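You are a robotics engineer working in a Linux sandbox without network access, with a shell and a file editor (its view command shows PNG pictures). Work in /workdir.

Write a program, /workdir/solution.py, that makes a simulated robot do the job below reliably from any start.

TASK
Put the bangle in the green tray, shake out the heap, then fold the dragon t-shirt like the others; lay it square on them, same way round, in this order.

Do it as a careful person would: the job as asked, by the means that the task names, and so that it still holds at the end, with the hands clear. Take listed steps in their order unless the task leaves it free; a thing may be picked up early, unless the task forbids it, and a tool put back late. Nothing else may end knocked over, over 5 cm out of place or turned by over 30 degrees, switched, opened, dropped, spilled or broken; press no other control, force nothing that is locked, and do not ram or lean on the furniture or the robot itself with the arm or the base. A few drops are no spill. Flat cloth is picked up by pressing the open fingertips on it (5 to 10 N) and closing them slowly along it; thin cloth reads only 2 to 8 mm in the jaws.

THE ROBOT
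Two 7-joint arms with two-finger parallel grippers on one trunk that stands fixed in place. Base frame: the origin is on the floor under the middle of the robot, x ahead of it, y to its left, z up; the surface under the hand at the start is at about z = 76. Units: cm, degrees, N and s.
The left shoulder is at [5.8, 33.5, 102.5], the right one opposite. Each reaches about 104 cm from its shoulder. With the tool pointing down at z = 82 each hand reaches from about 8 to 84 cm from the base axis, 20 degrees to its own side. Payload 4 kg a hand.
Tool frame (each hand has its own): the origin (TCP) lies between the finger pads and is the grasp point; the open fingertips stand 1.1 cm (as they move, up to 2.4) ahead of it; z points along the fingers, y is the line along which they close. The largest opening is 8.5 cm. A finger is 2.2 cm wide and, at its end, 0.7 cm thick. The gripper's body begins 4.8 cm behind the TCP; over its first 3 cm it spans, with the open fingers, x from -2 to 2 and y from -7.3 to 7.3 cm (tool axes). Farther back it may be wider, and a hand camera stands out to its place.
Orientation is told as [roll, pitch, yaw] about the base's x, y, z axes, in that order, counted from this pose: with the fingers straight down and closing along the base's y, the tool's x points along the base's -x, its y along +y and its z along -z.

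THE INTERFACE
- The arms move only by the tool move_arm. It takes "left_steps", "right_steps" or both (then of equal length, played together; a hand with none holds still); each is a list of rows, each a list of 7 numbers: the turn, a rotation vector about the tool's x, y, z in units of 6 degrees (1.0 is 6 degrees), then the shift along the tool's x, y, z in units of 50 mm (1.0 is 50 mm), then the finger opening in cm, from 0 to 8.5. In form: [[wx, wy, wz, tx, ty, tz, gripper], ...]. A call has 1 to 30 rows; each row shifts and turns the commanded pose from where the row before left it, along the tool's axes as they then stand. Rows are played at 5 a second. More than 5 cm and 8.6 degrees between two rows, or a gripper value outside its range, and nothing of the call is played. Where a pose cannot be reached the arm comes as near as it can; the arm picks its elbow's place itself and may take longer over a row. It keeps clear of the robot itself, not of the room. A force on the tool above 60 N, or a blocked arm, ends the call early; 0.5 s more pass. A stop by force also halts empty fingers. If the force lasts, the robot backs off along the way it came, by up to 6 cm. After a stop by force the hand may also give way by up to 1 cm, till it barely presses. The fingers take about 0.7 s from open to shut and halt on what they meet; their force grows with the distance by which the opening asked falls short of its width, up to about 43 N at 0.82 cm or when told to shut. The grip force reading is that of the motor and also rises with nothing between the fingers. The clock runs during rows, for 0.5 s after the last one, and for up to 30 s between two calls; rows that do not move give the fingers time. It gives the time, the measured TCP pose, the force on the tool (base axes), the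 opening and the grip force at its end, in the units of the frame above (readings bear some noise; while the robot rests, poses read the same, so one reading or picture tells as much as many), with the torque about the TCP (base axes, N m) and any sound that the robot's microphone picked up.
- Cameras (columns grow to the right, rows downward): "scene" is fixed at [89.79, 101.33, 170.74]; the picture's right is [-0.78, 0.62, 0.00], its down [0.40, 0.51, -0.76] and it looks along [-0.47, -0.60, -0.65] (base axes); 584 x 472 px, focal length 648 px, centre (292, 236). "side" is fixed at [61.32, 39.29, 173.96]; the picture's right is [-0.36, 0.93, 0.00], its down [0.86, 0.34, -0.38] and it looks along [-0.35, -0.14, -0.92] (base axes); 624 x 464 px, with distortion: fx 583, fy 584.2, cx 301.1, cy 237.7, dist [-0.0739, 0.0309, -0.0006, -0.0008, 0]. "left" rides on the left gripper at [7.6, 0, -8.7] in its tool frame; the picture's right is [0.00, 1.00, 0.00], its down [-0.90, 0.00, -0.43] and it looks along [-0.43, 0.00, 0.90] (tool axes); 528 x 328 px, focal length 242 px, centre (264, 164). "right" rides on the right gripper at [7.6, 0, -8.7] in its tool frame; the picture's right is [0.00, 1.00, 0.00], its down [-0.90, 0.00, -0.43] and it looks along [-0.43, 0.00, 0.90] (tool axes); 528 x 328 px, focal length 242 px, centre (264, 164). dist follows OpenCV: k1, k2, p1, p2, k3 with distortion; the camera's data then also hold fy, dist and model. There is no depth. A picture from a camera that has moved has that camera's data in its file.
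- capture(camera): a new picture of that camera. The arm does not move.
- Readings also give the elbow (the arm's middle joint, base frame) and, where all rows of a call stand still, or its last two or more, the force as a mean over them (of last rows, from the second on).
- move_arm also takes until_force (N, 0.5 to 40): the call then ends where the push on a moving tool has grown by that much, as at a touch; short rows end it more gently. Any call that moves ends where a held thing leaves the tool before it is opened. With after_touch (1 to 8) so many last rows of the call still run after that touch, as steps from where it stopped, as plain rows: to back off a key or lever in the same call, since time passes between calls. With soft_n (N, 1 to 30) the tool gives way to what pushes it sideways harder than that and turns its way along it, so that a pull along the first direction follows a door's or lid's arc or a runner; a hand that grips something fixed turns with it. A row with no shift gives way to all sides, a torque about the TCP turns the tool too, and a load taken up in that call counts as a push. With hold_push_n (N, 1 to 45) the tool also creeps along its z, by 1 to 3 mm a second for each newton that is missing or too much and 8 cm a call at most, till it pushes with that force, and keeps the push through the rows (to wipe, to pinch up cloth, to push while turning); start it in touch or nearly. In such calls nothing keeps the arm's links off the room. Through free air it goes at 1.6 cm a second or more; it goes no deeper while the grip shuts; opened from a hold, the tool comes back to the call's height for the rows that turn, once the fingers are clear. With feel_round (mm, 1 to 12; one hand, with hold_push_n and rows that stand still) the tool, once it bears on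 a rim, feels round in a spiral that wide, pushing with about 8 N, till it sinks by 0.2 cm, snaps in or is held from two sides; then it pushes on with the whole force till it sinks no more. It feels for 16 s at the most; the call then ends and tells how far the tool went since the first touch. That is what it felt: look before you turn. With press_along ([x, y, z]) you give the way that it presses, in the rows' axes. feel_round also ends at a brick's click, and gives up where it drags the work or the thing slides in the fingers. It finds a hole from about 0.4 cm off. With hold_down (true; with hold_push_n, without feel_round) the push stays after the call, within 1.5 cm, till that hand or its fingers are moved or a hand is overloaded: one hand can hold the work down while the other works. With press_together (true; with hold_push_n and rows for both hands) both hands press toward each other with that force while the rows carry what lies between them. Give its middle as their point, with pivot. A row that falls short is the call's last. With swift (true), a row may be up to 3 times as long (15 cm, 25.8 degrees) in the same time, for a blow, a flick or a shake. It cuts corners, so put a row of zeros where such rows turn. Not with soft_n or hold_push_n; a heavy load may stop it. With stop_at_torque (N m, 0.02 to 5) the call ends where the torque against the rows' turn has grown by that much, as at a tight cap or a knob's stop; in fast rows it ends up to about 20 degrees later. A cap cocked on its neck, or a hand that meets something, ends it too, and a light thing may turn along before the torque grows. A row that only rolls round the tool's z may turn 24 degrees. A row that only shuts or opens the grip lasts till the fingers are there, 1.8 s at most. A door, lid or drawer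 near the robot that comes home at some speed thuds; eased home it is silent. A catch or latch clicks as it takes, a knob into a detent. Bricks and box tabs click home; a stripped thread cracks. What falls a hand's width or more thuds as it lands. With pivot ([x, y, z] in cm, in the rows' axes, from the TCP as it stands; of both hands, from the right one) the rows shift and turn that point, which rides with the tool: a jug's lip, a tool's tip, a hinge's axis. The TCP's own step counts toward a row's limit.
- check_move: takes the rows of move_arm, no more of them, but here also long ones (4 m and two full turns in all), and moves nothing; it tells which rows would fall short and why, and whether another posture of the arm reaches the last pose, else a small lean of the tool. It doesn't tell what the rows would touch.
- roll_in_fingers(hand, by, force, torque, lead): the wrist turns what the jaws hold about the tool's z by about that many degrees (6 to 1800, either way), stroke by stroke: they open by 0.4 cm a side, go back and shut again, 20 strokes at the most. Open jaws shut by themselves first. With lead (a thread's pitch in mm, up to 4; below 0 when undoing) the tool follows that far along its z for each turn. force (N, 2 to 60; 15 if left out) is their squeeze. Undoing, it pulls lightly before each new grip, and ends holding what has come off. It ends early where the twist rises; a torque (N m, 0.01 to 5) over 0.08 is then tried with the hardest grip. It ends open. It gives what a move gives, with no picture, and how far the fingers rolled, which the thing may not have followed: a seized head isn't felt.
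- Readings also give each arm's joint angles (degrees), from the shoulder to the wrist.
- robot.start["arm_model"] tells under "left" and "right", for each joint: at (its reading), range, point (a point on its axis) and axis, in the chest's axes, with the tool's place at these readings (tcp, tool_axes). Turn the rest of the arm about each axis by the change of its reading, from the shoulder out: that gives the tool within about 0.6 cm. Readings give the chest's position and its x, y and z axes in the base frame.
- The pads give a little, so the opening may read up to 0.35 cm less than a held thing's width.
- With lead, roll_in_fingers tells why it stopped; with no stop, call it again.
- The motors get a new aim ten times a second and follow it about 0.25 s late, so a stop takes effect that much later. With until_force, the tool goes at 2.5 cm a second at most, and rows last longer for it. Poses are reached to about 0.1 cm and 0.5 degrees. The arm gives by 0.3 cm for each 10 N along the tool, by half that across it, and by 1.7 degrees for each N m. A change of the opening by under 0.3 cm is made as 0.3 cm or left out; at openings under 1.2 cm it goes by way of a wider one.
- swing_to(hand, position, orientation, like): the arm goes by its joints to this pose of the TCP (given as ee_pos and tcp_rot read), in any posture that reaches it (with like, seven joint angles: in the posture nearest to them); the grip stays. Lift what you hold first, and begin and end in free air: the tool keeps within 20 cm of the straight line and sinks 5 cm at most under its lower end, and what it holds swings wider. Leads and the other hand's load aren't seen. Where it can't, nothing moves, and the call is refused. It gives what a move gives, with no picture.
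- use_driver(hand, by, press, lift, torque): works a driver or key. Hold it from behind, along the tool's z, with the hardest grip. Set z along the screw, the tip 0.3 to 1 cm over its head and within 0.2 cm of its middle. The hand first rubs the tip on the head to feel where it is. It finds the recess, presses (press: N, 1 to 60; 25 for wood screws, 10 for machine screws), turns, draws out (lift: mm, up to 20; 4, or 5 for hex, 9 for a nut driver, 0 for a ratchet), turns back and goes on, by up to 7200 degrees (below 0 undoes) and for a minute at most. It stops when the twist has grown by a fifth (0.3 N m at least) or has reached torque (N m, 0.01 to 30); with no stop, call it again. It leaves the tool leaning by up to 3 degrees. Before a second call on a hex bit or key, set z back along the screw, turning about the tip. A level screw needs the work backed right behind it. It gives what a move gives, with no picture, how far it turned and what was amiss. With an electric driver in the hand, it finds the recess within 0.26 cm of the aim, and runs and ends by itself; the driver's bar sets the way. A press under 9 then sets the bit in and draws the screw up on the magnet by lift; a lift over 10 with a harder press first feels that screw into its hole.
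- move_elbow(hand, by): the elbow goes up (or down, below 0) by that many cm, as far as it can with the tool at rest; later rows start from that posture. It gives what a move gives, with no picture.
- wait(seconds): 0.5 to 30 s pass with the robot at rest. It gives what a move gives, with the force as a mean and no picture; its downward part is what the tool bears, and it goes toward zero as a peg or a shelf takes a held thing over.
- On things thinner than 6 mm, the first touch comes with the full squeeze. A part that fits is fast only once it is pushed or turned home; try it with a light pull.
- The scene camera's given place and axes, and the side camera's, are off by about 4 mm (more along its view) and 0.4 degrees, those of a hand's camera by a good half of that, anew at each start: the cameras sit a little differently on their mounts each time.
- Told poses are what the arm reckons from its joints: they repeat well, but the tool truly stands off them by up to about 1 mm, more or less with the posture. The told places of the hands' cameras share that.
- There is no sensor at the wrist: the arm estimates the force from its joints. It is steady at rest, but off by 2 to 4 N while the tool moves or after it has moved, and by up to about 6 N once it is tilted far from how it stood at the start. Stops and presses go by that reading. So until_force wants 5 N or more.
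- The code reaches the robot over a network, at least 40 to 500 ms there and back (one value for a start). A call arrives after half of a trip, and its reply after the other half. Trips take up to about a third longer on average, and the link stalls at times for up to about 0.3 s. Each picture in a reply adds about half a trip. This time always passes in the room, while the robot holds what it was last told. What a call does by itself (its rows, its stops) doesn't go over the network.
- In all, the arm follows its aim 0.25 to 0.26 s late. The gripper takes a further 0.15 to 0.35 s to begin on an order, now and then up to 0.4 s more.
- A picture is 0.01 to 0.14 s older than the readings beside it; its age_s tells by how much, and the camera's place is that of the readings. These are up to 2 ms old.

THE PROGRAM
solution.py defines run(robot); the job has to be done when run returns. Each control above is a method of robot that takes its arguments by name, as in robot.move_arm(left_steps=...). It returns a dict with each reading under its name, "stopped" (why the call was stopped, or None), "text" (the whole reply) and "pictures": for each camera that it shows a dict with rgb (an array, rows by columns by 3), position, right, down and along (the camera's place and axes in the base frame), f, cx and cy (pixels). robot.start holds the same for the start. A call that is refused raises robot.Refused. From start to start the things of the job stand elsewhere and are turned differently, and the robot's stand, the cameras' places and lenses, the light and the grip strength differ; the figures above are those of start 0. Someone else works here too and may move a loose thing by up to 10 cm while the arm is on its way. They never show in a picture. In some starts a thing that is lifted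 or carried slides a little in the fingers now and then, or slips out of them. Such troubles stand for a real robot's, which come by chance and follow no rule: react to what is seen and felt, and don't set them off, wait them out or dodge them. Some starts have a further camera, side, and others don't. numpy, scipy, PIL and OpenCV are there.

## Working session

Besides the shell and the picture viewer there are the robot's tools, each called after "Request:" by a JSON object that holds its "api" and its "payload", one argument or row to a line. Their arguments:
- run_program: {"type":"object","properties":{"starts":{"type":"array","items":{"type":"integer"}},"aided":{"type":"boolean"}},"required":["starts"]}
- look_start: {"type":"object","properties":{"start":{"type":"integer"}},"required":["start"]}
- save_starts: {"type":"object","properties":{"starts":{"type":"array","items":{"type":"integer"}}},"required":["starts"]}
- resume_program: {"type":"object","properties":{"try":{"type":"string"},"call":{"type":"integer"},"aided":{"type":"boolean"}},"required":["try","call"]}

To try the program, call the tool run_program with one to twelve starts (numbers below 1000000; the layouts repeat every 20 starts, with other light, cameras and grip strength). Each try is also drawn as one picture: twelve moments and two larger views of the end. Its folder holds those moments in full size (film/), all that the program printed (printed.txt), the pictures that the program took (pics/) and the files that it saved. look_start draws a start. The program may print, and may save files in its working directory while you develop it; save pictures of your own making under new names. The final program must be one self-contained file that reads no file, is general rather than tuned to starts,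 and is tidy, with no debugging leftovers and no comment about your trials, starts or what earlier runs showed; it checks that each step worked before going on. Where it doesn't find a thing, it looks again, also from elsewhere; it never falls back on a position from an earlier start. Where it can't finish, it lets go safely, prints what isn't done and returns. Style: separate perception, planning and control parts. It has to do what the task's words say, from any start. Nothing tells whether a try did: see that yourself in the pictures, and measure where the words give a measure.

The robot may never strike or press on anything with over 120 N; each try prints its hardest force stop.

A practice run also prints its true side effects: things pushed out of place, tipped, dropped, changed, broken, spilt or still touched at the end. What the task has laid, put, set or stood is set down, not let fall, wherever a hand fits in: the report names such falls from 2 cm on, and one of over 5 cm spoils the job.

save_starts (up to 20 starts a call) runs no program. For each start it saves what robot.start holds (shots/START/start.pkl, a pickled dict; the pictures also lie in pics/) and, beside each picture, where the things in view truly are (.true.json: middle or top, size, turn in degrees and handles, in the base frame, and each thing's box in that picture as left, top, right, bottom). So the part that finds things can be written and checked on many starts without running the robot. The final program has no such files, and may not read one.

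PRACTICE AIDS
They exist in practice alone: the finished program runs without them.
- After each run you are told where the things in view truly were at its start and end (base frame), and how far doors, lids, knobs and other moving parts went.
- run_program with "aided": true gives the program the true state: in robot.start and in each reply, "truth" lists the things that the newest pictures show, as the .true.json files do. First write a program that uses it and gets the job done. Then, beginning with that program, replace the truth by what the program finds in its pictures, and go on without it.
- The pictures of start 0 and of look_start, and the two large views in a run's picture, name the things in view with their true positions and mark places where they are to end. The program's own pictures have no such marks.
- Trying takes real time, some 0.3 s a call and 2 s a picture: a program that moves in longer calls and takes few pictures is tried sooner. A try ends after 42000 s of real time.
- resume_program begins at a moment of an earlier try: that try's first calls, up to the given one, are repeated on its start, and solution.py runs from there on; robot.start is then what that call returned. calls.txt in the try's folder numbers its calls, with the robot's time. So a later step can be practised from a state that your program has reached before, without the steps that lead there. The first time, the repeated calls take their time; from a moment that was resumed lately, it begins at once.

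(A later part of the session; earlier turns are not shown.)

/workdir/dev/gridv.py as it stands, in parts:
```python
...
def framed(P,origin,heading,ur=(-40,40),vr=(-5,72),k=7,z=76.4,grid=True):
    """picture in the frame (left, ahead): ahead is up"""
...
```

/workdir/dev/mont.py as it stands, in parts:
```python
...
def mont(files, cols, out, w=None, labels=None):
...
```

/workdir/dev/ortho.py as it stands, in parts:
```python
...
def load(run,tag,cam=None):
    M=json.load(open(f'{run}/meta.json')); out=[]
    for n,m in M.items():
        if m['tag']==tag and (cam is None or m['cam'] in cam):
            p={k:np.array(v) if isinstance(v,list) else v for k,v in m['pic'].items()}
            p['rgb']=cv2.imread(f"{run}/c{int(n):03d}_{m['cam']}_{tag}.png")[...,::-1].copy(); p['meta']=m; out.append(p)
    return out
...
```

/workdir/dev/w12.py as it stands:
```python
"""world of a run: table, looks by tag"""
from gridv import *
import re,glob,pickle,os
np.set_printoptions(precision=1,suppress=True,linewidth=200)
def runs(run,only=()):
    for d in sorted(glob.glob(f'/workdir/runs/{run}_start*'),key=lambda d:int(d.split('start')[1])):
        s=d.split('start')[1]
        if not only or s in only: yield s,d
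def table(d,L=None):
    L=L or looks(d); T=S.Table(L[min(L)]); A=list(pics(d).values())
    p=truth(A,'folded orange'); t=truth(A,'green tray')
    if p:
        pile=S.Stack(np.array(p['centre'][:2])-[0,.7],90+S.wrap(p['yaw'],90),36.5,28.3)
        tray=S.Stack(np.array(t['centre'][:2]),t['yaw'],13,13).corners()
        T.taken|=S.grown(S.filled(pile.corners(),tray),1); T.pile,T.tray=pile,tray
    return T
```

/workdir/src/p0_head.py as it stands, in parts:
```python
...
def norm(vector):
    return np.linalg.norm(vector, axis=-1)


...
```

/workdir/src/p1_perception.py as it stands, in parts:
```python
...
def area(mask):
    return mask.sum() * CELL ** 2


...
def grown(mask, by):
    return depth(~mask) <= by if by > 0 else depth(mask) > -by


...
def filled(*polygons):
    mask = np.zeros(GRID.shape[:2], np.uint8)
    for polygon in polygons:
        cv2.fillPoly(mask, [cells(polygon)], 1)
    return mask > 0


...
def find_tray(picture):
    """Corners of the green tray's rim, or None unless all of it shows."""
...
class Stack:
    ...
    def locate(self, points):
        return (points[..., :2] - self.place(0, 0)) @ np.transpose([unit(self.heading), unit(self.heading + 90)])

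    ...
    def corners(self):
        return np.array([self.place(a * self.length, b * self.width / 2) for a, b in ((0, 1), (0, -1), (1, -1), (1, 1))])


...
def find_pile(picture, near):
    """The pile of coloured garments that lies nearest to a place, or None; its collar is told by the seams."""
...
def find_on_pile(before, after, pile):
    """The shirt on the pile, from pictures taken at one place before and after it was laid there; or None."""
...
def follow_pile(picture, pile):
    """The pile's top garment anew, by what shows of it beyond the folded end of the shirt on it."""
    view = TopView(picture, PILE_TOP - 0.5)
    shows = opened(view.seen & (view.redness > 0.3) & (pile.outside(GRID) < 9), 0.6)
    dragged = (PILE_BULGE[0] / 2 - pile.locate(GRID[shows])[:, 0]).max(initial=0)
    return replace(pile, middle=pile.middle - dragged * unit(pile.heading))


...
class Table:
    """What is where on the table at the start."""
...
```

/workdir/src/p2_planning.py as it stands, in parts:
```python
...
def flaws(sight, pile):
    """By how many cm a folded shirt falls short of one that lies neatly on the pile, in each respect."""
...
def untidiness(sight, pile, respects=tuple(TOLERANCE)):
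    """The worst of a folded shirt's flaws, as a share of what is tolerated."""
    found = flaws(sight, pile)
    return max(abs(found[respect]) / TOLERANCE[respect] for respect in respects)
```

Request:
{"api": "run_program", "payload": {
  "starts": [100,103,104,106,109,110,111,113,114,115,118,119],
  "aided": false
}}

```text
start 100: the program ran to its end; ended at 303 s after 129 calls; force stops 0; side effects: none; picture: runs/020_start100/film.png
truly, at the start (base frame, cm): bangle middle [41.4, 37.2, 77.1], turned -179.0 degrees; bangle tray top [36.5, 56.5, 76.5], turned -107.0 degrees; dragon t-shirt middle [46.4, 10.1, 80.3], its own corners (two of the hem, then the upper outer ends) [[52.7, 19.8, 76.2], [47.8, 15.6, 76.1], [35.2, 17.0, 77.1], [44.2, 17.5, 76.1]], the middle of its top edge [40.4, 5.3, 78.3], 13% lying open; green tray middle [36.5, 56.5, 77.2], turned -107.0 degrees
truly, at the end (base frame, cm): bangle middle [36.3, 55.9, 77.6], turned 178.0 degrees; bangle tray top [36.5, 56.5, 76.5], turned -107.0 degrees; dragon t-shirt middle [40.9, -37.5, 81.2], its own corners (two of the hem, then the upper outer ends) [[39.4, -26.0, 81.0], [43.3, -24.6, 80.8], [39.4, -34.2, 80.7], [32.3, -32.9, 82.8]], the middle of its top edge [40.9, -18.8, 80.1], 29% lying open; green tray middle [36.5, 56.5, 77.2], turned -107.0 degrees; folded orange t-shirt middle [39.8, -35.3, 78.9], turned 1.0 degrees; folded green t-shirt middle [39.9, -34.5, 76.9], turned 0.0 degrees
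truly, parts that move: laptop lid turns from 0 (shut) to 125 (open) degrees: 110.1 at the start, 110.1 to 110.1 on the way, 110.1 at the end; lint roller's sticky roll turns from 0 (shut) to 360 (open) degrees: 0 at the start, 0 to 0 on the way, 0 at the end; iron heat dial turns from 0 (shut) to 270 (open) degrees: 0 at the start, 0 to 0 on the way, 0 at the end

start 103: the program ran to its end; ended at 311 s after 129 calls; force stops 0; side effects: none; picture: runs/020_start103/film.png
truly, at the start (base frame, cm): bangle middle [41.0, 24.8, 77.1], turned -82.0 degrees; bangle tray top [47.1, 46.8, 76.5], turned -56.0 degrees; dragon t-shirt middle [48.7, 0.5, 80.3], its own corners (two of the hem, then the upper outer ends) [[38.7, -5.2, 76.2], [44.9, -3.7, 76.1], [55.5, -10.7, 77.1], [47.2, -7.1, 76.1]], the middle of its top edge [56.3, 2.1, 78.3], 13% lying open; green tray middle [47.1, 46.8, 77.2], turned -56.0 degrees
truly, at the end (base frame, cm): bangle middle [46.6, 46.6, 77.6], turned -82.0 degrees; bangle tray top [47.1, 46.8, 76.5], turned -56.0 degrees; dragon t-shirt middle [45.3, -46.7, 81.2], its own corners (two of the hem, then the upper outer ends) [[45.4, -36.8, 80.8], [46.7, -33.8, 80.7], [42.9, -44.7, 81.0], [37.2, -41.8, 82.6]], the middle of its top edge [46.0, -27.0, 80.1], 29% lying open; green tray middle [47.1, 46.8, 77.2], turned -56.0 degrees; folded orange t-shirt middle [44.8, -45.3, 78.9], turned 1.0 degrees; folded green t-shirt middle [45.0, -44.5, 76.9], turned 0.0 degrees
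truly, parts that move: laptop lid turns from 0 (shut) to 125 (open) degrees: 110.1 at the start, 110.1 to 110.1 on the way, 110.1 at the end

start 104: the program ran to its end; ended at 300 s after 131 calls; force stops 0; side effects: none; picture: runs/020_start104/film.png
truly, at the start (base frame, cm): bangle middle [52.0, 33.5, 77.1], turned -34.0 degrees; bangle tray top [45.8, 52.0, 76.5], turned -84.0 degrees; dragon t-shirt middle [56.2, 4.3, 80.3], its own corners (two of the hem, then the upper outer ends) [[67.0, 8.4, 76.2], [60.6, 7.9, 76.1], [51.2, 16.4, 77.1], [58.8, 11.5, 76.1]], the middle of its top edge [48.5, 3.9, 78.3], 13% lying open; green tray middle [45.8, 52.0, 77.2], turned -84.0 degrees
truly, at the end (base frame, cm): bangle middle [45.4, 53.1, 77.6], turned -37.0 degrees; bangle tray top [45.8, 52.5, 76.5], turned -84.0 degrees; dragon t-shirt middle [48.8, -40.6, 81.2], its own corners (two of the hem, then the upper outer ends) [[46.0, -27.1, 80.9], [48.8, -27.5, 81.4], [54.3, -36.5, 81.0], [41.8, -36.2, 82.4]], the middle of its top edge [48.0, -22.9, 80.2], 28% lying open; green tray middle [45.8, 52.5, 77.2], turned -84.0 degrees; folded orange t-shirt middle [49.3, -38.8, 78.9], turned 2.0 degrees; folded green t-shirt middle [49.4, -38.0, 76.9], turned 1.0 degrees
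truly, parts that move: laptop lid turns from 0 (shut) to 125 (open) degrees: 110.1 at the start, 110.1 to 110.1 on the way, 110.1 at the end

start 106: the program ran to its end; ended at 986 s after 363 calls; force stops 0; side effects: none; picture: runs/020_start106/film.png
truly, at the start (base frame, cm): bangle middle [43.0, 24.1, 77.1], turned -15.0 degrees; bangle tray top [34.7, 47.1, 76.5], turned -113.0 degrees; dragon t-shirt middle [44.6, -0.1, 80.1], its own corners (two of the hem, then the upper outer ends) [[43.5, 14.1, 76.2], [46.3, 0.5, 76.1], [34.3, 4.9, 76.3], [49.2, 9.3, 76.1]], the middle of its top edge [49.1, -13.4, 76.9], 13% lying open; green tray middle [34.7, 47.1, 77.2], turned -113.0 degrees
truly, at the end (base frame, cm): bangle middle [34.8, 47.7, 77.6], turned -15.0 degrees; bangle tray top [34.7, 47.1, 76.5], turned -113.0 degrees; dragon t-shirt middle [39.5, -45.6, 81.3], its own corners (two of the hem, then the upper outer ends) [[37.5, -33.7, 81.0], [41.4, -31.8, 80.9], [48.4, -45.6, 80.7], [29.1, -39.8, 82.7]], the middle of its top edge [40.1, -27.3, 80.1], 28% lying open; green tray middle [34.7, 47.1, 77.2], turned -113.0 degrees; folded orange t-shirt middle [39.4, -42.7, 78.9], turned 0.0 degrees; folded green t-shirt middle [39.7, -41.8, 76.9], turned -1.0 degrees
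truly, parts that move: laptop lid turns from 0 (shut) to 125 (open) degrees: 110.1 at the start, 110.1 to 110.1 on the way, 110.1 at the end; lint roller's sticky roll turns from 0 (shut) to 360 (open) degrees: 0 at the start, 0 to 0 on the way, 0 at the end; iron heat dial turns from 0 (shut) to 270 (open) degrees: 0 at the start, 0 to 0 on the way, 0 at the end

start 109: the program ran to its end; ended at 321 s after 133 calls; force stops 0; side effects: none; picture: runs/020_start109/film.png
truly, at the start (base frame, cm): bangle middle [45.5, 31.7, 77.1], turned -83.0 degrees; bangle tray top [40.7, 48.7, 76.5], turned -106.0 degrees; dragon t-shirt middle [50.4, 6.3, 80.3], its own corners (two of the hem, then the upper outer ends) [[44.2, 16.0, 76.2], [46.0, 9.9, 76.1], [39.6, -1.0, 77.1], [42.8, 7.4, 76.1]], the middle of its top edge [52.4, -1.2, 78.3], 13% lying open; green tray middle [40.7, 48.7, 77.2], turned -106.0 degrees
truly, at the end (base frame, cm): bangle middle [40.5, 48.4, 77.6], turned -75.0 degrees; bangle tray top [40.7, 48.7, 76.5], turned -106.0 degrees; dragon t-shirt middle [45.0, -42.2, 81.2], its own corners (two of the hem, then the upper outer ends) [[45.6, -28.2, 80.9], [48.7, -26.6, 81.6], [55.7, -44.1, 80.8], [38.1, -37.0, 82.2]], the middle of its top edge [47.3, -25.2, 80.7], 27% lying open; green tray middle [40.7, 48.7, 77.2], turned -106.0 degrees; folded orange t-shirt middle [44.7, -40.4, 78.9], turned 1.0 degrees; folded green t-shirt middle [44.9, -39.5, 76.9], turned 0.0 degrees
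truly, parts that move: laptop lid turns from 0 (shut) to 125 (open) degrees: 110.1 at the start, 110.1 to 110.1 on the way, 110.1 at the end

start 110: the program ran to its end; ended at 378 s after 153 calls; force stops 0; side effects: none; picture: runs/020_start110/film.png
truly, at the start (base frame, cm): bangle middle [40.0, 30.9, 77.1], turned -105.0 degrees; bangle tray top [30.8, 49.7, 76.5], turned -85.0 degrees; dragon t-shirt middle [45.3, 5.1, 80.1], its own corners (two of the hem, then the upper outer ends) [[47.9, -8.9, 76.2], [43.8, 4.3, 76.1], [56.2, 1.2, 76.3], [41.7, -4.7, 76.1]], the middle of its top edge [39.6, 17.9, 76.9], 13% lying open; green tray middle [30.8, 49.7, 77.2], turned -85.0 degrees
truly, at the end (base frame, cm): bangle middle [30.3, 49.7, 77.6], turned -108.0 degrees; bangle tray top [30.8, 49.7, 76.5], turned -85.0 degrees; dragon t-shirt middle [39.5, -43.7, 81.2], its own corners (two of the hem, then the upper outer ends) [[39.1, -31.4, 80.8], [39.8, -31.2, 81.3], [50.8, -39.9, 81.5], [30.1, -39.5, 83.1]], the middle of its top edge [39.0, -25.6, 80.1], 28% lying open; green tray middle [30.8, 49.7, 77.2], turned -85.0 degrees; folded orange t-shirt middle [39.2, -41.3, 78.9], turned 0.0 degrees; folded green t-shirt middle [39.6, -40.4, 76.9], turned -1.0 degrees
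truly, parts that move: laptop lid turns from 0 (shut) to 125 (open) degrees: 110.1 at the start, 110.1 to 110.1 on the way, 110.1 at the end; lint roller's sticky roll turns from 0 (shut) to 360 (open) degrees: 0 at the start, 0 to 0 on the way, 0 at the end; iron heat dial turns from 0 (shut) to 270 (open) degrees: 0 at the start, 0 to 0 on the way, 0 at the end

start 111: the program ran to its end; ended at 1053 s after 383 calls; force stops 0; side effects: none; picture: runs/020_start111/film.png
truly, at the start (base frame, cm): bangle middle [42.7, 30.5, 77.1], turned 54.0 degrees; bangle tray top [39.7, 57.3, 76.5], turned -76.0 degrees; dragon t-shirt middle [44.6, 5.0, 80.1], its own corners (two of the hem, then the upper outer ends) [[49.5, 18.4, 76.2], [46.4, 4.9, 76.1], [37.3, 13.9, 76.3], [52.7, 11.7, 76.1]], the middle of its top edge [43.2, -8.8, 76.9], 13% lying open; green tray middle [39.7, 57.3, 77.2], turned -76.0 degrees
truly, at the end (base frame, cm): bangle middle [39.1, 57.9, 77.6], turned 54.0 degrees; bangle tray top [39.7, 57.5, 76.5], turned -76.0 degrees; dragon t-shirt middle [40.2, -42.1, 81.2], its own corners (two of the hem, then the upper outer ends) [[37.3, -30.6, 81.7], [39.8, -29.8, 80.4], [47.1, -32.1, 81.4], [30.7, -39.2, 82.9]], the middle of its top edge [41.3, -23.4, 80.1], 29% lying open; green tray middle [39.7, 57.5, 77.2], turned -76.0 degrees; folded orange t-shirt middle [39.8, -40.3, 78.9], turned 1.0 degrees; folded green t-shirt middle [39.9, -39.5, 76.9], turned 0.0 degrees
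truly, parts that move: laptop lid turns from 0 (shut) to 125 (open) degrees: 110.1 at the start, 110.1 to 110.1 on the way, 110.1 at the end; lint roller's sticky roll turns from 0 (shut) to 360 (open) degrees: 0 at the start, 0 to 0 on the way, 0 at the end

start 113: the program ran to its end; ended at 597 s after 205 calls; force stops 0; side effects: none; picture: runs/020_start113/film.png
truly, at the start (base frame, cm): bangle middle [52.5, 37.5, 77.1], turned -148.0 degrees; bangle tray top [54.4, 57.7, 76.5], turned -90.0 degrees; dragon t-shirt middle [61.3, 9.5, 80.3], its own corners (two of the hem, then the upper outer ends) [[71.4, 15.1, 76.2], [65.1, 13.7, 76.1], [54.5, 20.7, 77.1], [62.8, 17.0, 76.1]], the middle of its top edge [53.7, 7.9, 78.3], 13% lying open; green tray middle [54.4, 57.7, 77.2], turned -90.0 degrees
truly, at the end (base frame, cm): bangle middle [54.4, 57.7, 77.6], turned -147.0 degrees; bangle tray top [54.4, 57.7, 76.5], turned -90.0 degrees; dragon t-shirt middle [55.7, -37.3, 81.3], its own corners (two of the hem, then the upper outer ends) [[54.1, -26.3, 81.0], [55.8, -26.1, 80.5], [60.8, -26.9, 82.2], [45.3, -34.9, 81.5]], the middle of its top edge [54.3, -17.6, 80.1], 28% lying open; green tray middle [54.4, 57.7, 77.2], turned -90.0 degrees; folded orange t-shirt middle [54.8, -35.3, 78.9], turned 1.0 degrees; folded green t-shirt middle [54.9, -34.5, 76.9], turned 0.0 degrees
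truly, parts that move: laptop lid turns from 0 (shut) to 125 (open) degrees: 110.1 at the start, 110.1 to 110.1 on the way, 110.1 at the end

start 114: the program ran to its end; ended at 2451 s after 837 calls; force stops 2, the hardest at 60 N; side effects: none; picture: runs/020_start114/film.png
truly, at the start (base frame, cm): bangle middle [58.0, 29.4, 77.1], turned -168.0 degrees; bangle tray top [55.2, 55.8, 76.5], turned -91.0 degrees; dragon t-shirt middle [60.2, 5.3, 80.1], its own corners (two of the hem, then the upper outer ends) [[70.3, -4.7, 76.2], [59.4, 3.7, 76.1], [71.3, 8.3, 76.3], [62.9, -4.8, 76.1]], the middle of its top edge [48.2, 12.4, 76.9], 13% lying open; green tray middle [55.2, 55.8, 77.2], turned -91.0 degrees
truly, at the end (base frame, cm): bangle middle [55.1, 56.0, 77.6], turned -168.0 degrees; bangle tray top [55.2, 55.8, 76.5], turned -91.0 degrees; dragon t-shirt middle [71.1, 14.8, 76.7], its own corners (two of the hem, then the upper outer ends) [[87.2, 47.1, 77.5], [57.1, 48.6, 76.2], [38.8, 7.9, 76.1], [84.5, -8.1, 76.9]], the middle of its top edge [69.3, -13.8, 76.2], 81% lying open; laptop lid middle [101.8, -37.3, 88.0], turned to 110.1 degrees (shut 0.0, open 125.0); laptop middle [87.3, -40.4, 76.8], turned -78.0 degrees; green tray middle [55.2, 55.8, 77.2], turned -91.0 degrees; clothes hanger middle [123.4, -37.0, 76.4], turned -90.0 degrees; mobile phone middle [132.0, -5.0, 76.4], turned -8.0 degrees
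truly, parts that move: laptop lid turns from 0 (shut) to 125 (open) degrees: 110.1 at the start, 110.1 to 110.1 on the way, 110.1 at the end
Not done: the t-shirt does not lie neatly folded on the pile (the shirt would not lie flat).

start 115: the program ran to its end; ended at 290 s after 129 calls; force stops 0; side effects: none; picture: runs/020_start115/film.png
truly, at the start (base frame, cm): bangle middle [38.5, 37.6, 77.1], turned 179.0 degrees; bangle tray top [45.9, 55.6, 76.5], turned -71.0 degrees; dragon t-shirt middle [51.1, 4.2, 80.3], its own corners (two of the hem, then the upper outer ends) [[62.2, 7.5, 76.2], [55.8, 7.5, 76.1], [47.1, 16.7, 77.1], [54.3, 11.2, 76.1]], the middle of its top edge [43.4, 4.4, 78.3], 13% lying open; green tray middle [45.9, 55.6, 77.2], turned -71.0 degrees
truly, at the end (base frame, cm): bangle middle [45.4, 55.3, 77.6], turned -179.0 degrees; bangle tray top [45.9, 55.6, 76.5], turned -71.0 degrees; dragon t-shirt middle [44.4, -39.6, 81.2], its own corners (two of the hem, then the upper outer ends) [[41.8, -27.6, 80.8], [45.6, -27.3, 80.4], [42.4, -37.9, 80.8], [38.3, -35.5, 82.5]], the middle of its top edge [44.7, -20.7, 80.1], 29% lying open; green tray middle [45.9, 55.6, 77.2], turned -71.0 degrees; folded orange t-shirt middle [44.0, -36.8, 78.9], turned 2.0 degrees; folded green t-shirt middle [44.1, -36.0, 76.9], turned 1.0 degrees
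truly, parts that move: laptop lid turns from 0 (shut) to 125 (open) degrees: 110.1 at the start, 110.1 to 110.1 on the way, 110.1 at the end

start 118: the program ran to its end; ended at 1011 s after 371 calls; force stops 0; side effects: none; picture: runs/020_start118/film.png
truly, at the start (base frame, cm): bangle middle [58.4, 25.7, 77.1], turned 75.0 degrees; bangle tray top [50.1, 43.4, 76.5], turned -77.0 degrees; dragon t-shirt middle [59.0, -5.9, 80.3], its own corners (two of the hem, then the upper outer ends) [[59.7, -17.5, 76.2], [61.1, -11.2, 76.1], [72.0, -4.7, 77.1], [65.2, -10.6, 76.1]], the middle of its top edge [60.9, 1.5, 78.3], 13% lying open; green tray middle [50.1, 43.4, 77.2], turned -77.0 degrees
truly, at the end (base frame, cm): bangle middle [49.9, 43.3, 77.6], turned 72.0 degrees; bangle tray top [50.1, 43.4, 76.5], turned -77.0 degrees; dragon t-shirt middle [54.6, -51.5, 81.3], its own corners (two of the hem, then the upper outer ends) [[52.8, -39.2, 80.9], [59.1, -39.7, 81.4], [56.6, -46.8, 80.5], [51.2, -45.0, 81.4]], the middle of its top edge [55.3, -32.7, 80.1], 29% lying open; green tray middle [50.1, 43.4, 77.2], turned -77.0 degrees; folded orange t-shirt middle [54.8, -50.3, 78.9], turned 1.0 degrees; folded green t-shirt middle [55.0, -49.5, 76.9], turned 0.0 degrees
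truly, parts that move: laptop lid turns from 0 (shut) to 125 (open) degrees: 110.1 at the start, 110.1 to 110.1 on the way, 110.1 at the end

start 119: the program ran to its end; ended at 770 s after 287 calls; force stops 0; side effects: none; picture: runs/020_start119/film.png
truly, at the start (base frame, cm): bangle middle [34.6, 47.9, 77.1], turned -143.0 degrees; bangle tray top [33.0, 63.5, 76.5], turned -110.0 degrees; dragon t-shirt middle [45.0, 15.4, 80.1], its own corners (two of the hem, then the upper outer ends) [[59.1, 13.3, 76.2], [45.2, 13.6, 76.1], [52.2, 24.4, 76.3], [53.1, 8.8, 76.1]], the middle of its top edge [31.1, 14.0, 76.9], 13% lying open; folded orange t-shirt middle [39.3, -31.3, 78.9], turned 0.0 degrees; green tray middle [33.0, 63.5, 77.2], turned -110.0 degrees; folded green t-shirt middle [39.7, -30.4, 76.9], turned -1.0 degrees
truly, at the end (base frame, cm): bangle middle [32.3, 63.7, 77.6], turned -144.0 degrees; bangle tray top [33.0, 63.5, 76.5], turned -110.0 degrees; dragon t-shirt middle [39.2, -32.8, 81.4], its own corners (two of the hem, then the upper outer ends) [[36.4, -19.8, 80.3], [46.8, -18.9, 80.3], [48.8, -31.4, 80.6], [33.9, -32.5, 83.4]], the middle of its top edge [38.9, -13.0, 80.1], 28% lying open; green tray middle [33.0, 63.5, 77.2], turned -110.0 degrees; folded orange t-shirt middle [39.3, -31.4, 78.9], turned 0.0 degrees; folded green t-shirt middle [39.7, -30.4, 76.9], turned -1.0 degrees
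truly, parts that move: laptop lid turns from 0 (shut) to 125 (open) degrees: 110.1 at the start, 110.1 to 110.1 on the way, 110.1 at the end; iron heat dial turns from 0 (shut) to 270 (open) degrees: 0 at the start, 0 to 0 on the way, 0 at the end; lint roller's sticky roll turns from 0 (shut) to 360 (open) degrees: 0 at the start, 0 to 0 on the way, 0 at the end
```

```bash
cd /workdir && mkdir -p tmp/src020 && cp src/*.py tmp/src020/ && cp solution.py tmp/solution020.py && ls runs/020_start114 && ls runs/020_start100/pics | tr '\n' ' ' && head -c 700 runs/020_start100/pics/$(ls runs/020_start100/pics | grep json | tail -1) && sed -n 30,45p runs/020_start114/calls.txt | cut -c1-250 && cat dev/gridv.py
```

```text
calls.txt
film
film.png
pics
printed.txt
solution.py
000_left.json 000_left.png 000_right.json 000_right.png 000_scene.json 000_scene.png 000_side.json 000_side.png 006_left.json 006_left.png 008_left.json 008_left.png 011_left.json 011_left.png 017_left.json 017_left.png 019_left.json 019_left.png 026_left.json 026_left.png 028_left.json 028_left.png 030_left.json 030_left.png 033_right.json 033_right.png 034_left.json 034_left.png 037_right.json 037_right.png 040_right.json 040_right.png 041_left.json 041_left.png 052_right.json 052_right.png 053_left.json 053_left.png 067_right.json 067_right.png 068_left.json 068_left.png 082_right.json 082_right.png 083_left.json 083_left.png 097_right.json 097_right.png 098_left.json 098_left.png 113_right.json 113_right.png 114_left.json 114_left.png 123_right.json 123_right.png 124_left.json 124_left.png 131_right.json 131_right.png 137_right.json 137_right.png 139_right.json 139_right.png 140_left.json 140_left.png 151_right.json 151_right.png 153_left.json 153_left.png 155_left.json 155_left.png 157_left.json 157_left.png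 159_left.json 159_left.png 161_left.json 161_left.png {"position": [43.81, 56.08, 99.08], "right": [-0.0025, -1.0, -0.0006], "down": [-0.9035, 0.0021, 0.4286], "along": [-0.4286, 0.0017, -0.9035], "f": 242.5, "cx": 264.0, "cy": 164.0, "age_s": 0.04}30 55.7 s move_arm
31 55.9 s capture
32 56.1 s capture
33 59.1 s move_arm
34 61.8 s move_arm
35 65.5 s move_arm
36 69.9 s move_arm
37 74.8 s move_arm
38 77.7 s move_arm
39 80.7 s move_arm
40 80.8 s capture
41 81.1 s capture
42 83.9 s move_arm
43 86.2 s move_arm
44 87.6 s move_arm
45 99.3 s move_arm
from looks import *
def framed(P,origin,heading,ur=(-40,40),vr=(-5,72),k=7,z=76.4,grid=True):
    """picture in the frame (left, ahead): ahead is up"""
    u=np.arange(ur[1],ur[0],-1/k); v=np.arange(vr[1],vr[0],-1/k); W=S.Shirt(np.array(origin,float),heading).place(np.stack(np.meshgrid(u,v),-1))
    acc=0;ws=1e-30
    for p in P:
        r=np.dstack([W,np.full(W.shape[:2],z)])-p['position']; a=r@p['along']; px=[(p[c]+p['f']*(r@p[x])/a).astype(np.float32) for c,x in(('cx','right'),('cy','down'))]
        w=S.lookup(S.TopView(p,z).seen*1.0,W)**8/(400+S.norm(W-p['position'][:2])**2)**8
        acc=acc+w[...,None]*cv2.remap(p['rgb'],*px,cv2.INTER_CUBIC); ws=ws+w[...,None]
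    im=np.ascontiguousarray((acc/ws).clip(0,255).astype(np.uint8)[...,::-1]); to=lambda q:np.round((np.array([ur[1],vr[1]])-np.array(q))*k).astype(np.int32)
    if grid:
        for a in range(-60,61,5):
            for b in range(-60,81,5): cv2.circle(im,tuple(map(int,to((a,b)))),2 if a%10==0 and b%10==0 else 1,(255,0,0) if a and b else (0,0,255),-1)
    return im,to
if __name__=='__main__':
    ims=[]
    for s,n in((5,81),(2,105),(5,121),(2,87),(5,103),(12,115)):
        P=looks(f'/workdir/runs/007_start{s}')[n]; t=truth(P); c=np.array(t['own_corners'])[:,:2]; o=c[:2].mean(0); nk=np.array(t['neck'][:2])
        if len(ims)>2: hd=S.box_round(S.filled(np.array([c[1],c[2],c[2]+.01])),0).heading if 0 else {2:-113.5,5:-110,12:-85.5}[s]; o=nk-62*S.unit(hd)
        else: hd=S.bearing(nk-o)
        im,to=framed(P,o,hd); cv2.polylines(im,[to(S.OUTLINE)],True,(0,150,0),1); ims.append(im)
    mont(ims,3,'/workdir/tmp/m.png')
```

```bash
cd /workdir/dev && cat > nh.py <<'E'
"""helpers for runs without hooks"""
from w12 import *
def npics(d):
    out={}
    for f in sorted(glob.glob(d+'/pics/*.json'),key=lambda f:int(os.path.basename(f).split('_')[0])):
        n,cam=os.path.basename(f)[:-5].split('_')[:2]; n=int(n)
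        if n and 'true' not in f: out[n]=dict(json.load(open(f)),cam=cam,file=f[:-4]+'png')
    return out
def full(p): return dict(p,rgb=cv2.imread(p['file'])[...,::-1].copy())
def nlooks(A): return {n+1:[A[n+1],A[n]] for n in A if A[n]['cam']=='right' and S.norm(np.array(A[n]['position'])-(56,-7,145))<3 and n+1 in A}
def pilepics(A): return {n:p for n,p in A.items() if p['cam']=='right' and p['position'][1]<-20 and 125<p['position'][2]<140}
def nworld(d):
    A=npics(d); L=nlooks(A); T=S.Table([full(p) for p in L[min(L)]]); PP=pilepics(A); first=[p for n,p in PP.items() if n<sorted(L)[1]][-1]
    T.pile=S.find_pile(full(first),np.array(first['position'][:2]))
    T.tray=next(t for t in (S.find_tray(full(A[n])) for n in sorted(A,reverse=True) if n<min(L)-1) if t is not None)
    T.taken|=S.grown(S.filled(T.pile.corners(),T.tray),1)
    return A,L,T
E
cat > n_onpile.py <<'E'
"""n_onpile.py RUN COLS starts"""
from nh import *
ims=[];lab=[]; K=int(os.environ.get('K',11))
for s,d in runs(sys.argv[1],sys.argv[3:]):
    PP=pilepics(npics(d)); before=None; res=[]
    for n,p in PP.items():
        p=full(p); g=before and S.find_on_pile(before,p,pile)
        if not g or S.area(g.ink)<100:
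            q=S.find_pile(p,np.array(p['position'][:2]))
            if q: before,pile=p,q
            continue
        im,to=framed([p],pile.middle,pile.heading,(-20,20),(-23,23),K,81.3,False); loc=lambda q:to((pile.locate(q)-(pile.length/2,0))[...,::-1])
        cv2.polylines(im,[loc(pile.corners())],True,(255,0,0),1); f=S.follow_pile(p,pile)
        print(s,n,'pile %.1fx%.1f'%(pile.length,pile.width),*[f'{k} {v:.1f}' for k,v in S.flaws(g,pile).items()],'-> %.2f'%S.untidiness(g,pile),'drag %.1f %.2f'%(S.norm(f.middle-pile.middle),S.untidiness(g,f)))
        res.append((im,f'{s}:{n}'))
    for im,l in res[-1:] if os.environ.get('LAST') else res: ims.append(im); lab.append(l)
mont(ims,int(sys.argv[2]),'/workdir/tmp/m.png',None,lab)
E
LAST=1 python3 n_onpile.py 020 4
```

```text
100 151 pile 36.3x28.6 length 1.3 width 0.9 sides 0.6 layers 0.0 collar -0.5 print -0.2 ridges 0.3 place 1.5 -> 0.94 drag 0.6 0.94
103 150 pile 36.3x28.2 length 1.2 width 0.5 sides 0.4 layers 0.0 collar 0.2 print 0.0 ridges 0.9 place 1.4 -> 0.89 drag 0.5 0.89
104 151 pile 36.0x28.2 length -0.6 width 1.0 sides 0.4 layers 0.0 collar 0.2 print -0.7 ridges 1.2 place 0.9 -> 0.51 drag 0.0 0.51
106 310 pile 35.8x28.2 length 1.0 width 2.2 sides 0.7 layers 0.0 collar -4.5 print -4.2 ridges 1.6 place 1.9 -> 1.80 drag 0.2 1.80
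106 406 pile 36.1x28.2 length 0.4 width 1.2 sides 0.3 layers 0.0 collar -0.8 print -0.2 ridges 0.9 place 1.1 -> 0.58 drag 1.2 0.58
109 154 pile 35.9x28.1 length -1.3 width 0.9 sides 0.9 layers 0.0 collar -2.5 print -0.8 ridges 0.7 place 1.2 -> 1.00 drag 0.0 1.00
110 177 pile 36.1x28.2 length 0.5 width 0.7 sides 0.4 layers 0.0 collar -0.2 print -0.2 ridges 0.9 place 0.8 -> 0.37 drag 1.2 0.37
111 333 pile 36.2x28.2 length 0.9 width 2.2 sides 0.3 layers 0.0 collar -1.5 print -0.6 ridges 0.6 place 1.6 -> 1.08 drag 0.9 1.08
111 427 pile 36.0x28.2 length 0.7 width 1.5 sides 0.8 layers 0.0 collar -2.2 print -1.3 ridges 0.9 place 0.9 -> 0.90 drag 0.9 0.90
113 237 pile 36.3x28.5 length 1.1 width -0.2 sides 1.0 layers 0.0 collar 0.2 print -0.1 ridges 1.2 place 1.1 -> 0.81 drag 0.0 0.81
114 215 pile 36.2x28.3 length 0.3 width -0.4 sides 0.8 layers 0.0 collar -3.0 print -3.6 ridges 0.7 place 1.1 -> 1.20 drag 0.1 1.20
114 571 pile 36.2x28.4 length -3.5 width 2.6 sides 1.9 layers 0.0 collar -4.5 print -0.9 ridges 1.4 place 2.0 -> 2.49 drag 0.0 2.49
114 682 pile 36.2x28.4 length -0.1 width 0.5 sides 0.9 layers 0.0 collar -3.2 print -2.6 ridges 0.3 place 1.5 -> 1.30 drag 0.4 1.30
114 792 pile 36.2x28.3 length 0.2 width 1.3 sides 1.9 layers 0.0 collar -2.8 print -0.7 ridges 1.6 place 1.2 -> 1.26 drag 0.0 1.26
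115 149 pile 36.3x28.5 length 0.8 width 1.9 sides 0.8 layers 0.0 collar -0.8 print -0.3 ridges 0.8 place 1.3 -> 0.96 drag 0.7 0.96
118 263 pile 36.3x28.3 length 0.1 width 2.1 sides 0.9 layers 0.0 collar -2.8 print -4.9 ridges 1.9 place 1.2 -> 1.39 drag 0.0 1.39
118 412 pile 36.3x28.2 length 1.3 width 1.3 sides 0.9 layers 0.0 collar -0.8 print -1.8 ridges 0.6 place 1.1 -> 0.94 drag 0.0 0.94
119 197 pile 35.7x28.2 length -2.3 width 3.7 sides 1.4 layers 0.0 collar -4.2 print -3.1 ridges 1.8 place 1.5 -> 1.84 drag 0.0 1.84
119 320 pile 35.7x28.2 length -0.3 width 0.6 sides 0.3 layers 0.0 collar -0.8 print -2.8 ridges 1.2 place 0.9 -> 0.79 drag 0.0 0.79
```

View /workdir/tmp/m.png

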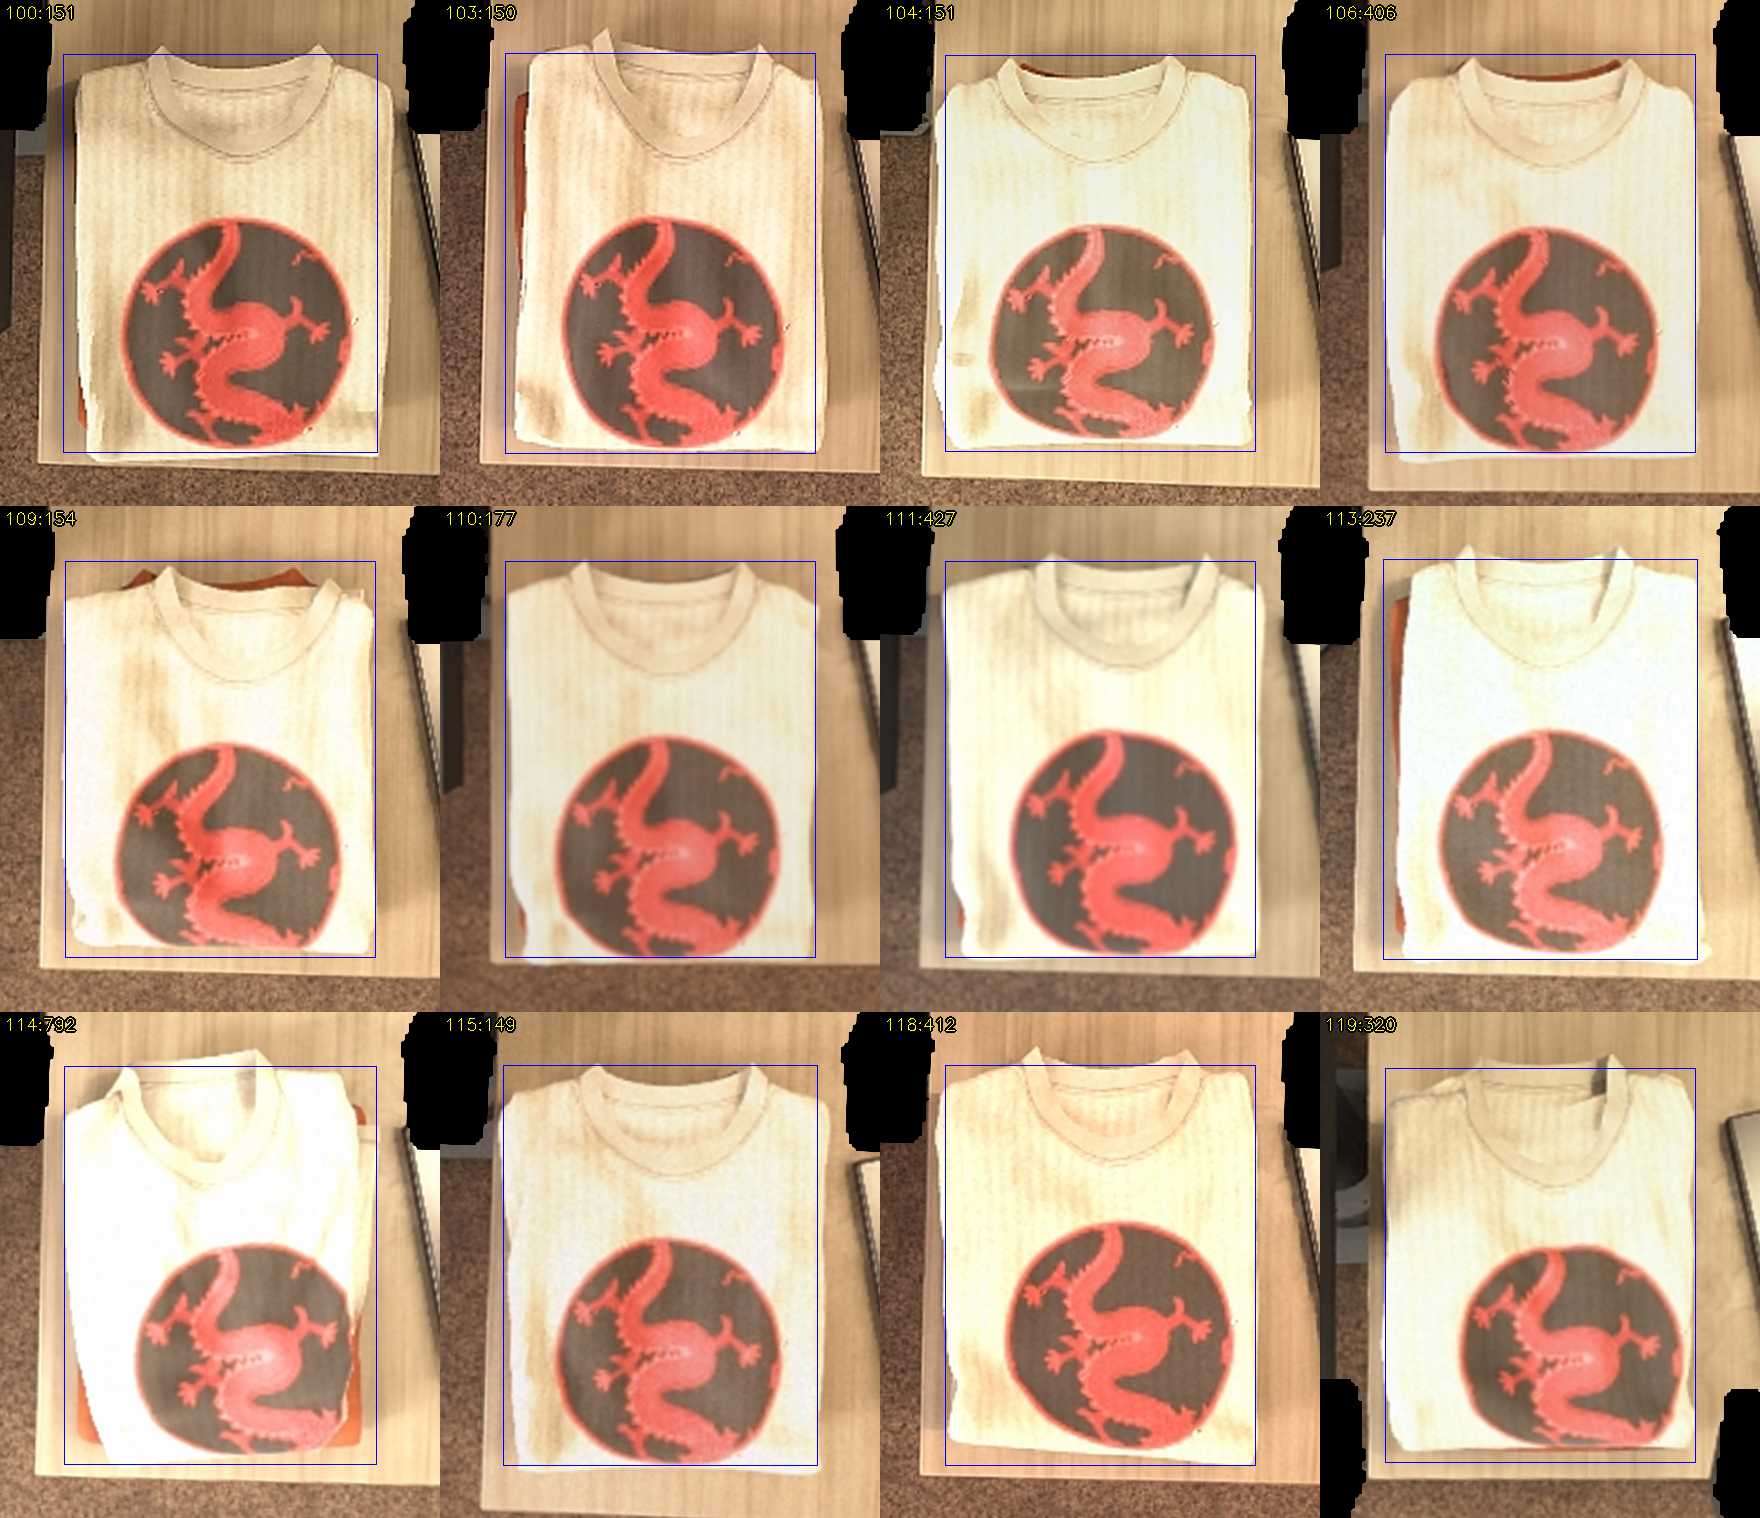

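```bash
cd /workdir; cmp solution.py tmp/solution020.py && echo same; wc -l solution.py; ls; ls runs 2>/dev/null | tail; ls dev
```

```text
same
1589 solution.py
dev
pics
runs
shots
solution.py
src
start0
tmp
020_start104
020_start106
020_start109
020_start110
020_start111
020_start113
020_start114
020_start115
020_start118
020_start119
base0.py
brief.py
build.sh
c.sh
chroma.py
cost.py
dry.py
e1.py
e17.py
e18.py
e19.py
e2.py
e20.py
e21.py
e22.py
e3.py
e4.py
ed.py
gridv.py
hooks.py
ik.py
kin.py
looks.py
mock.py
mock_steps.py
mont.py
n_onpile.py
nh.py
ortho.py
pile_test.py
pilev.py
seq.py
stages.py
t_box.py
t_cmp.py
t_crease.py
t_cross.py
t_dec.py
t_fit4.py
t_fold.py
t_hang.py
t_line.py
t_look.py
t_mask.py
t_mid.py
t_neck.py
t_neck2.py
t_onpile.py
t_open.py
t_pack.py
t_pale.py
t_pile.py
t_pile2.py
t_plan.py
t_prof.py
t_side.py
t_step.py
t_stretch.py
t_strip.py
t_survey.py
t_twist.py
t_votes.py
t_why.py
tray_test.py
trouble.sh
view.py
w12.py
xs.py
```

```bash
cd /workdir; ls runs/020_start114; cat runs/020_start114/printed.txt | head -50; wc -l runs/020_start114/calls.txt; head -5 runs/020_start114/calls.txt; grep -n -i -E "stop|force" runs/020_start114/calls.txt | head; ls runs/020_start114/pics | wc -l
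```

```text
calls.txt
film
film.png
pics
printed.txt
solution.py
Not done: the t-shirt does not lie neatly folded on the pile (the shirt would not lie flat).
837 runs/020_start114/calls.txt
1 9.0 s swing_to
2 17.8 s swing_to
3 20.3 s move_arm
4 20.4 s capture
5 21.6 s move_arm
342
```

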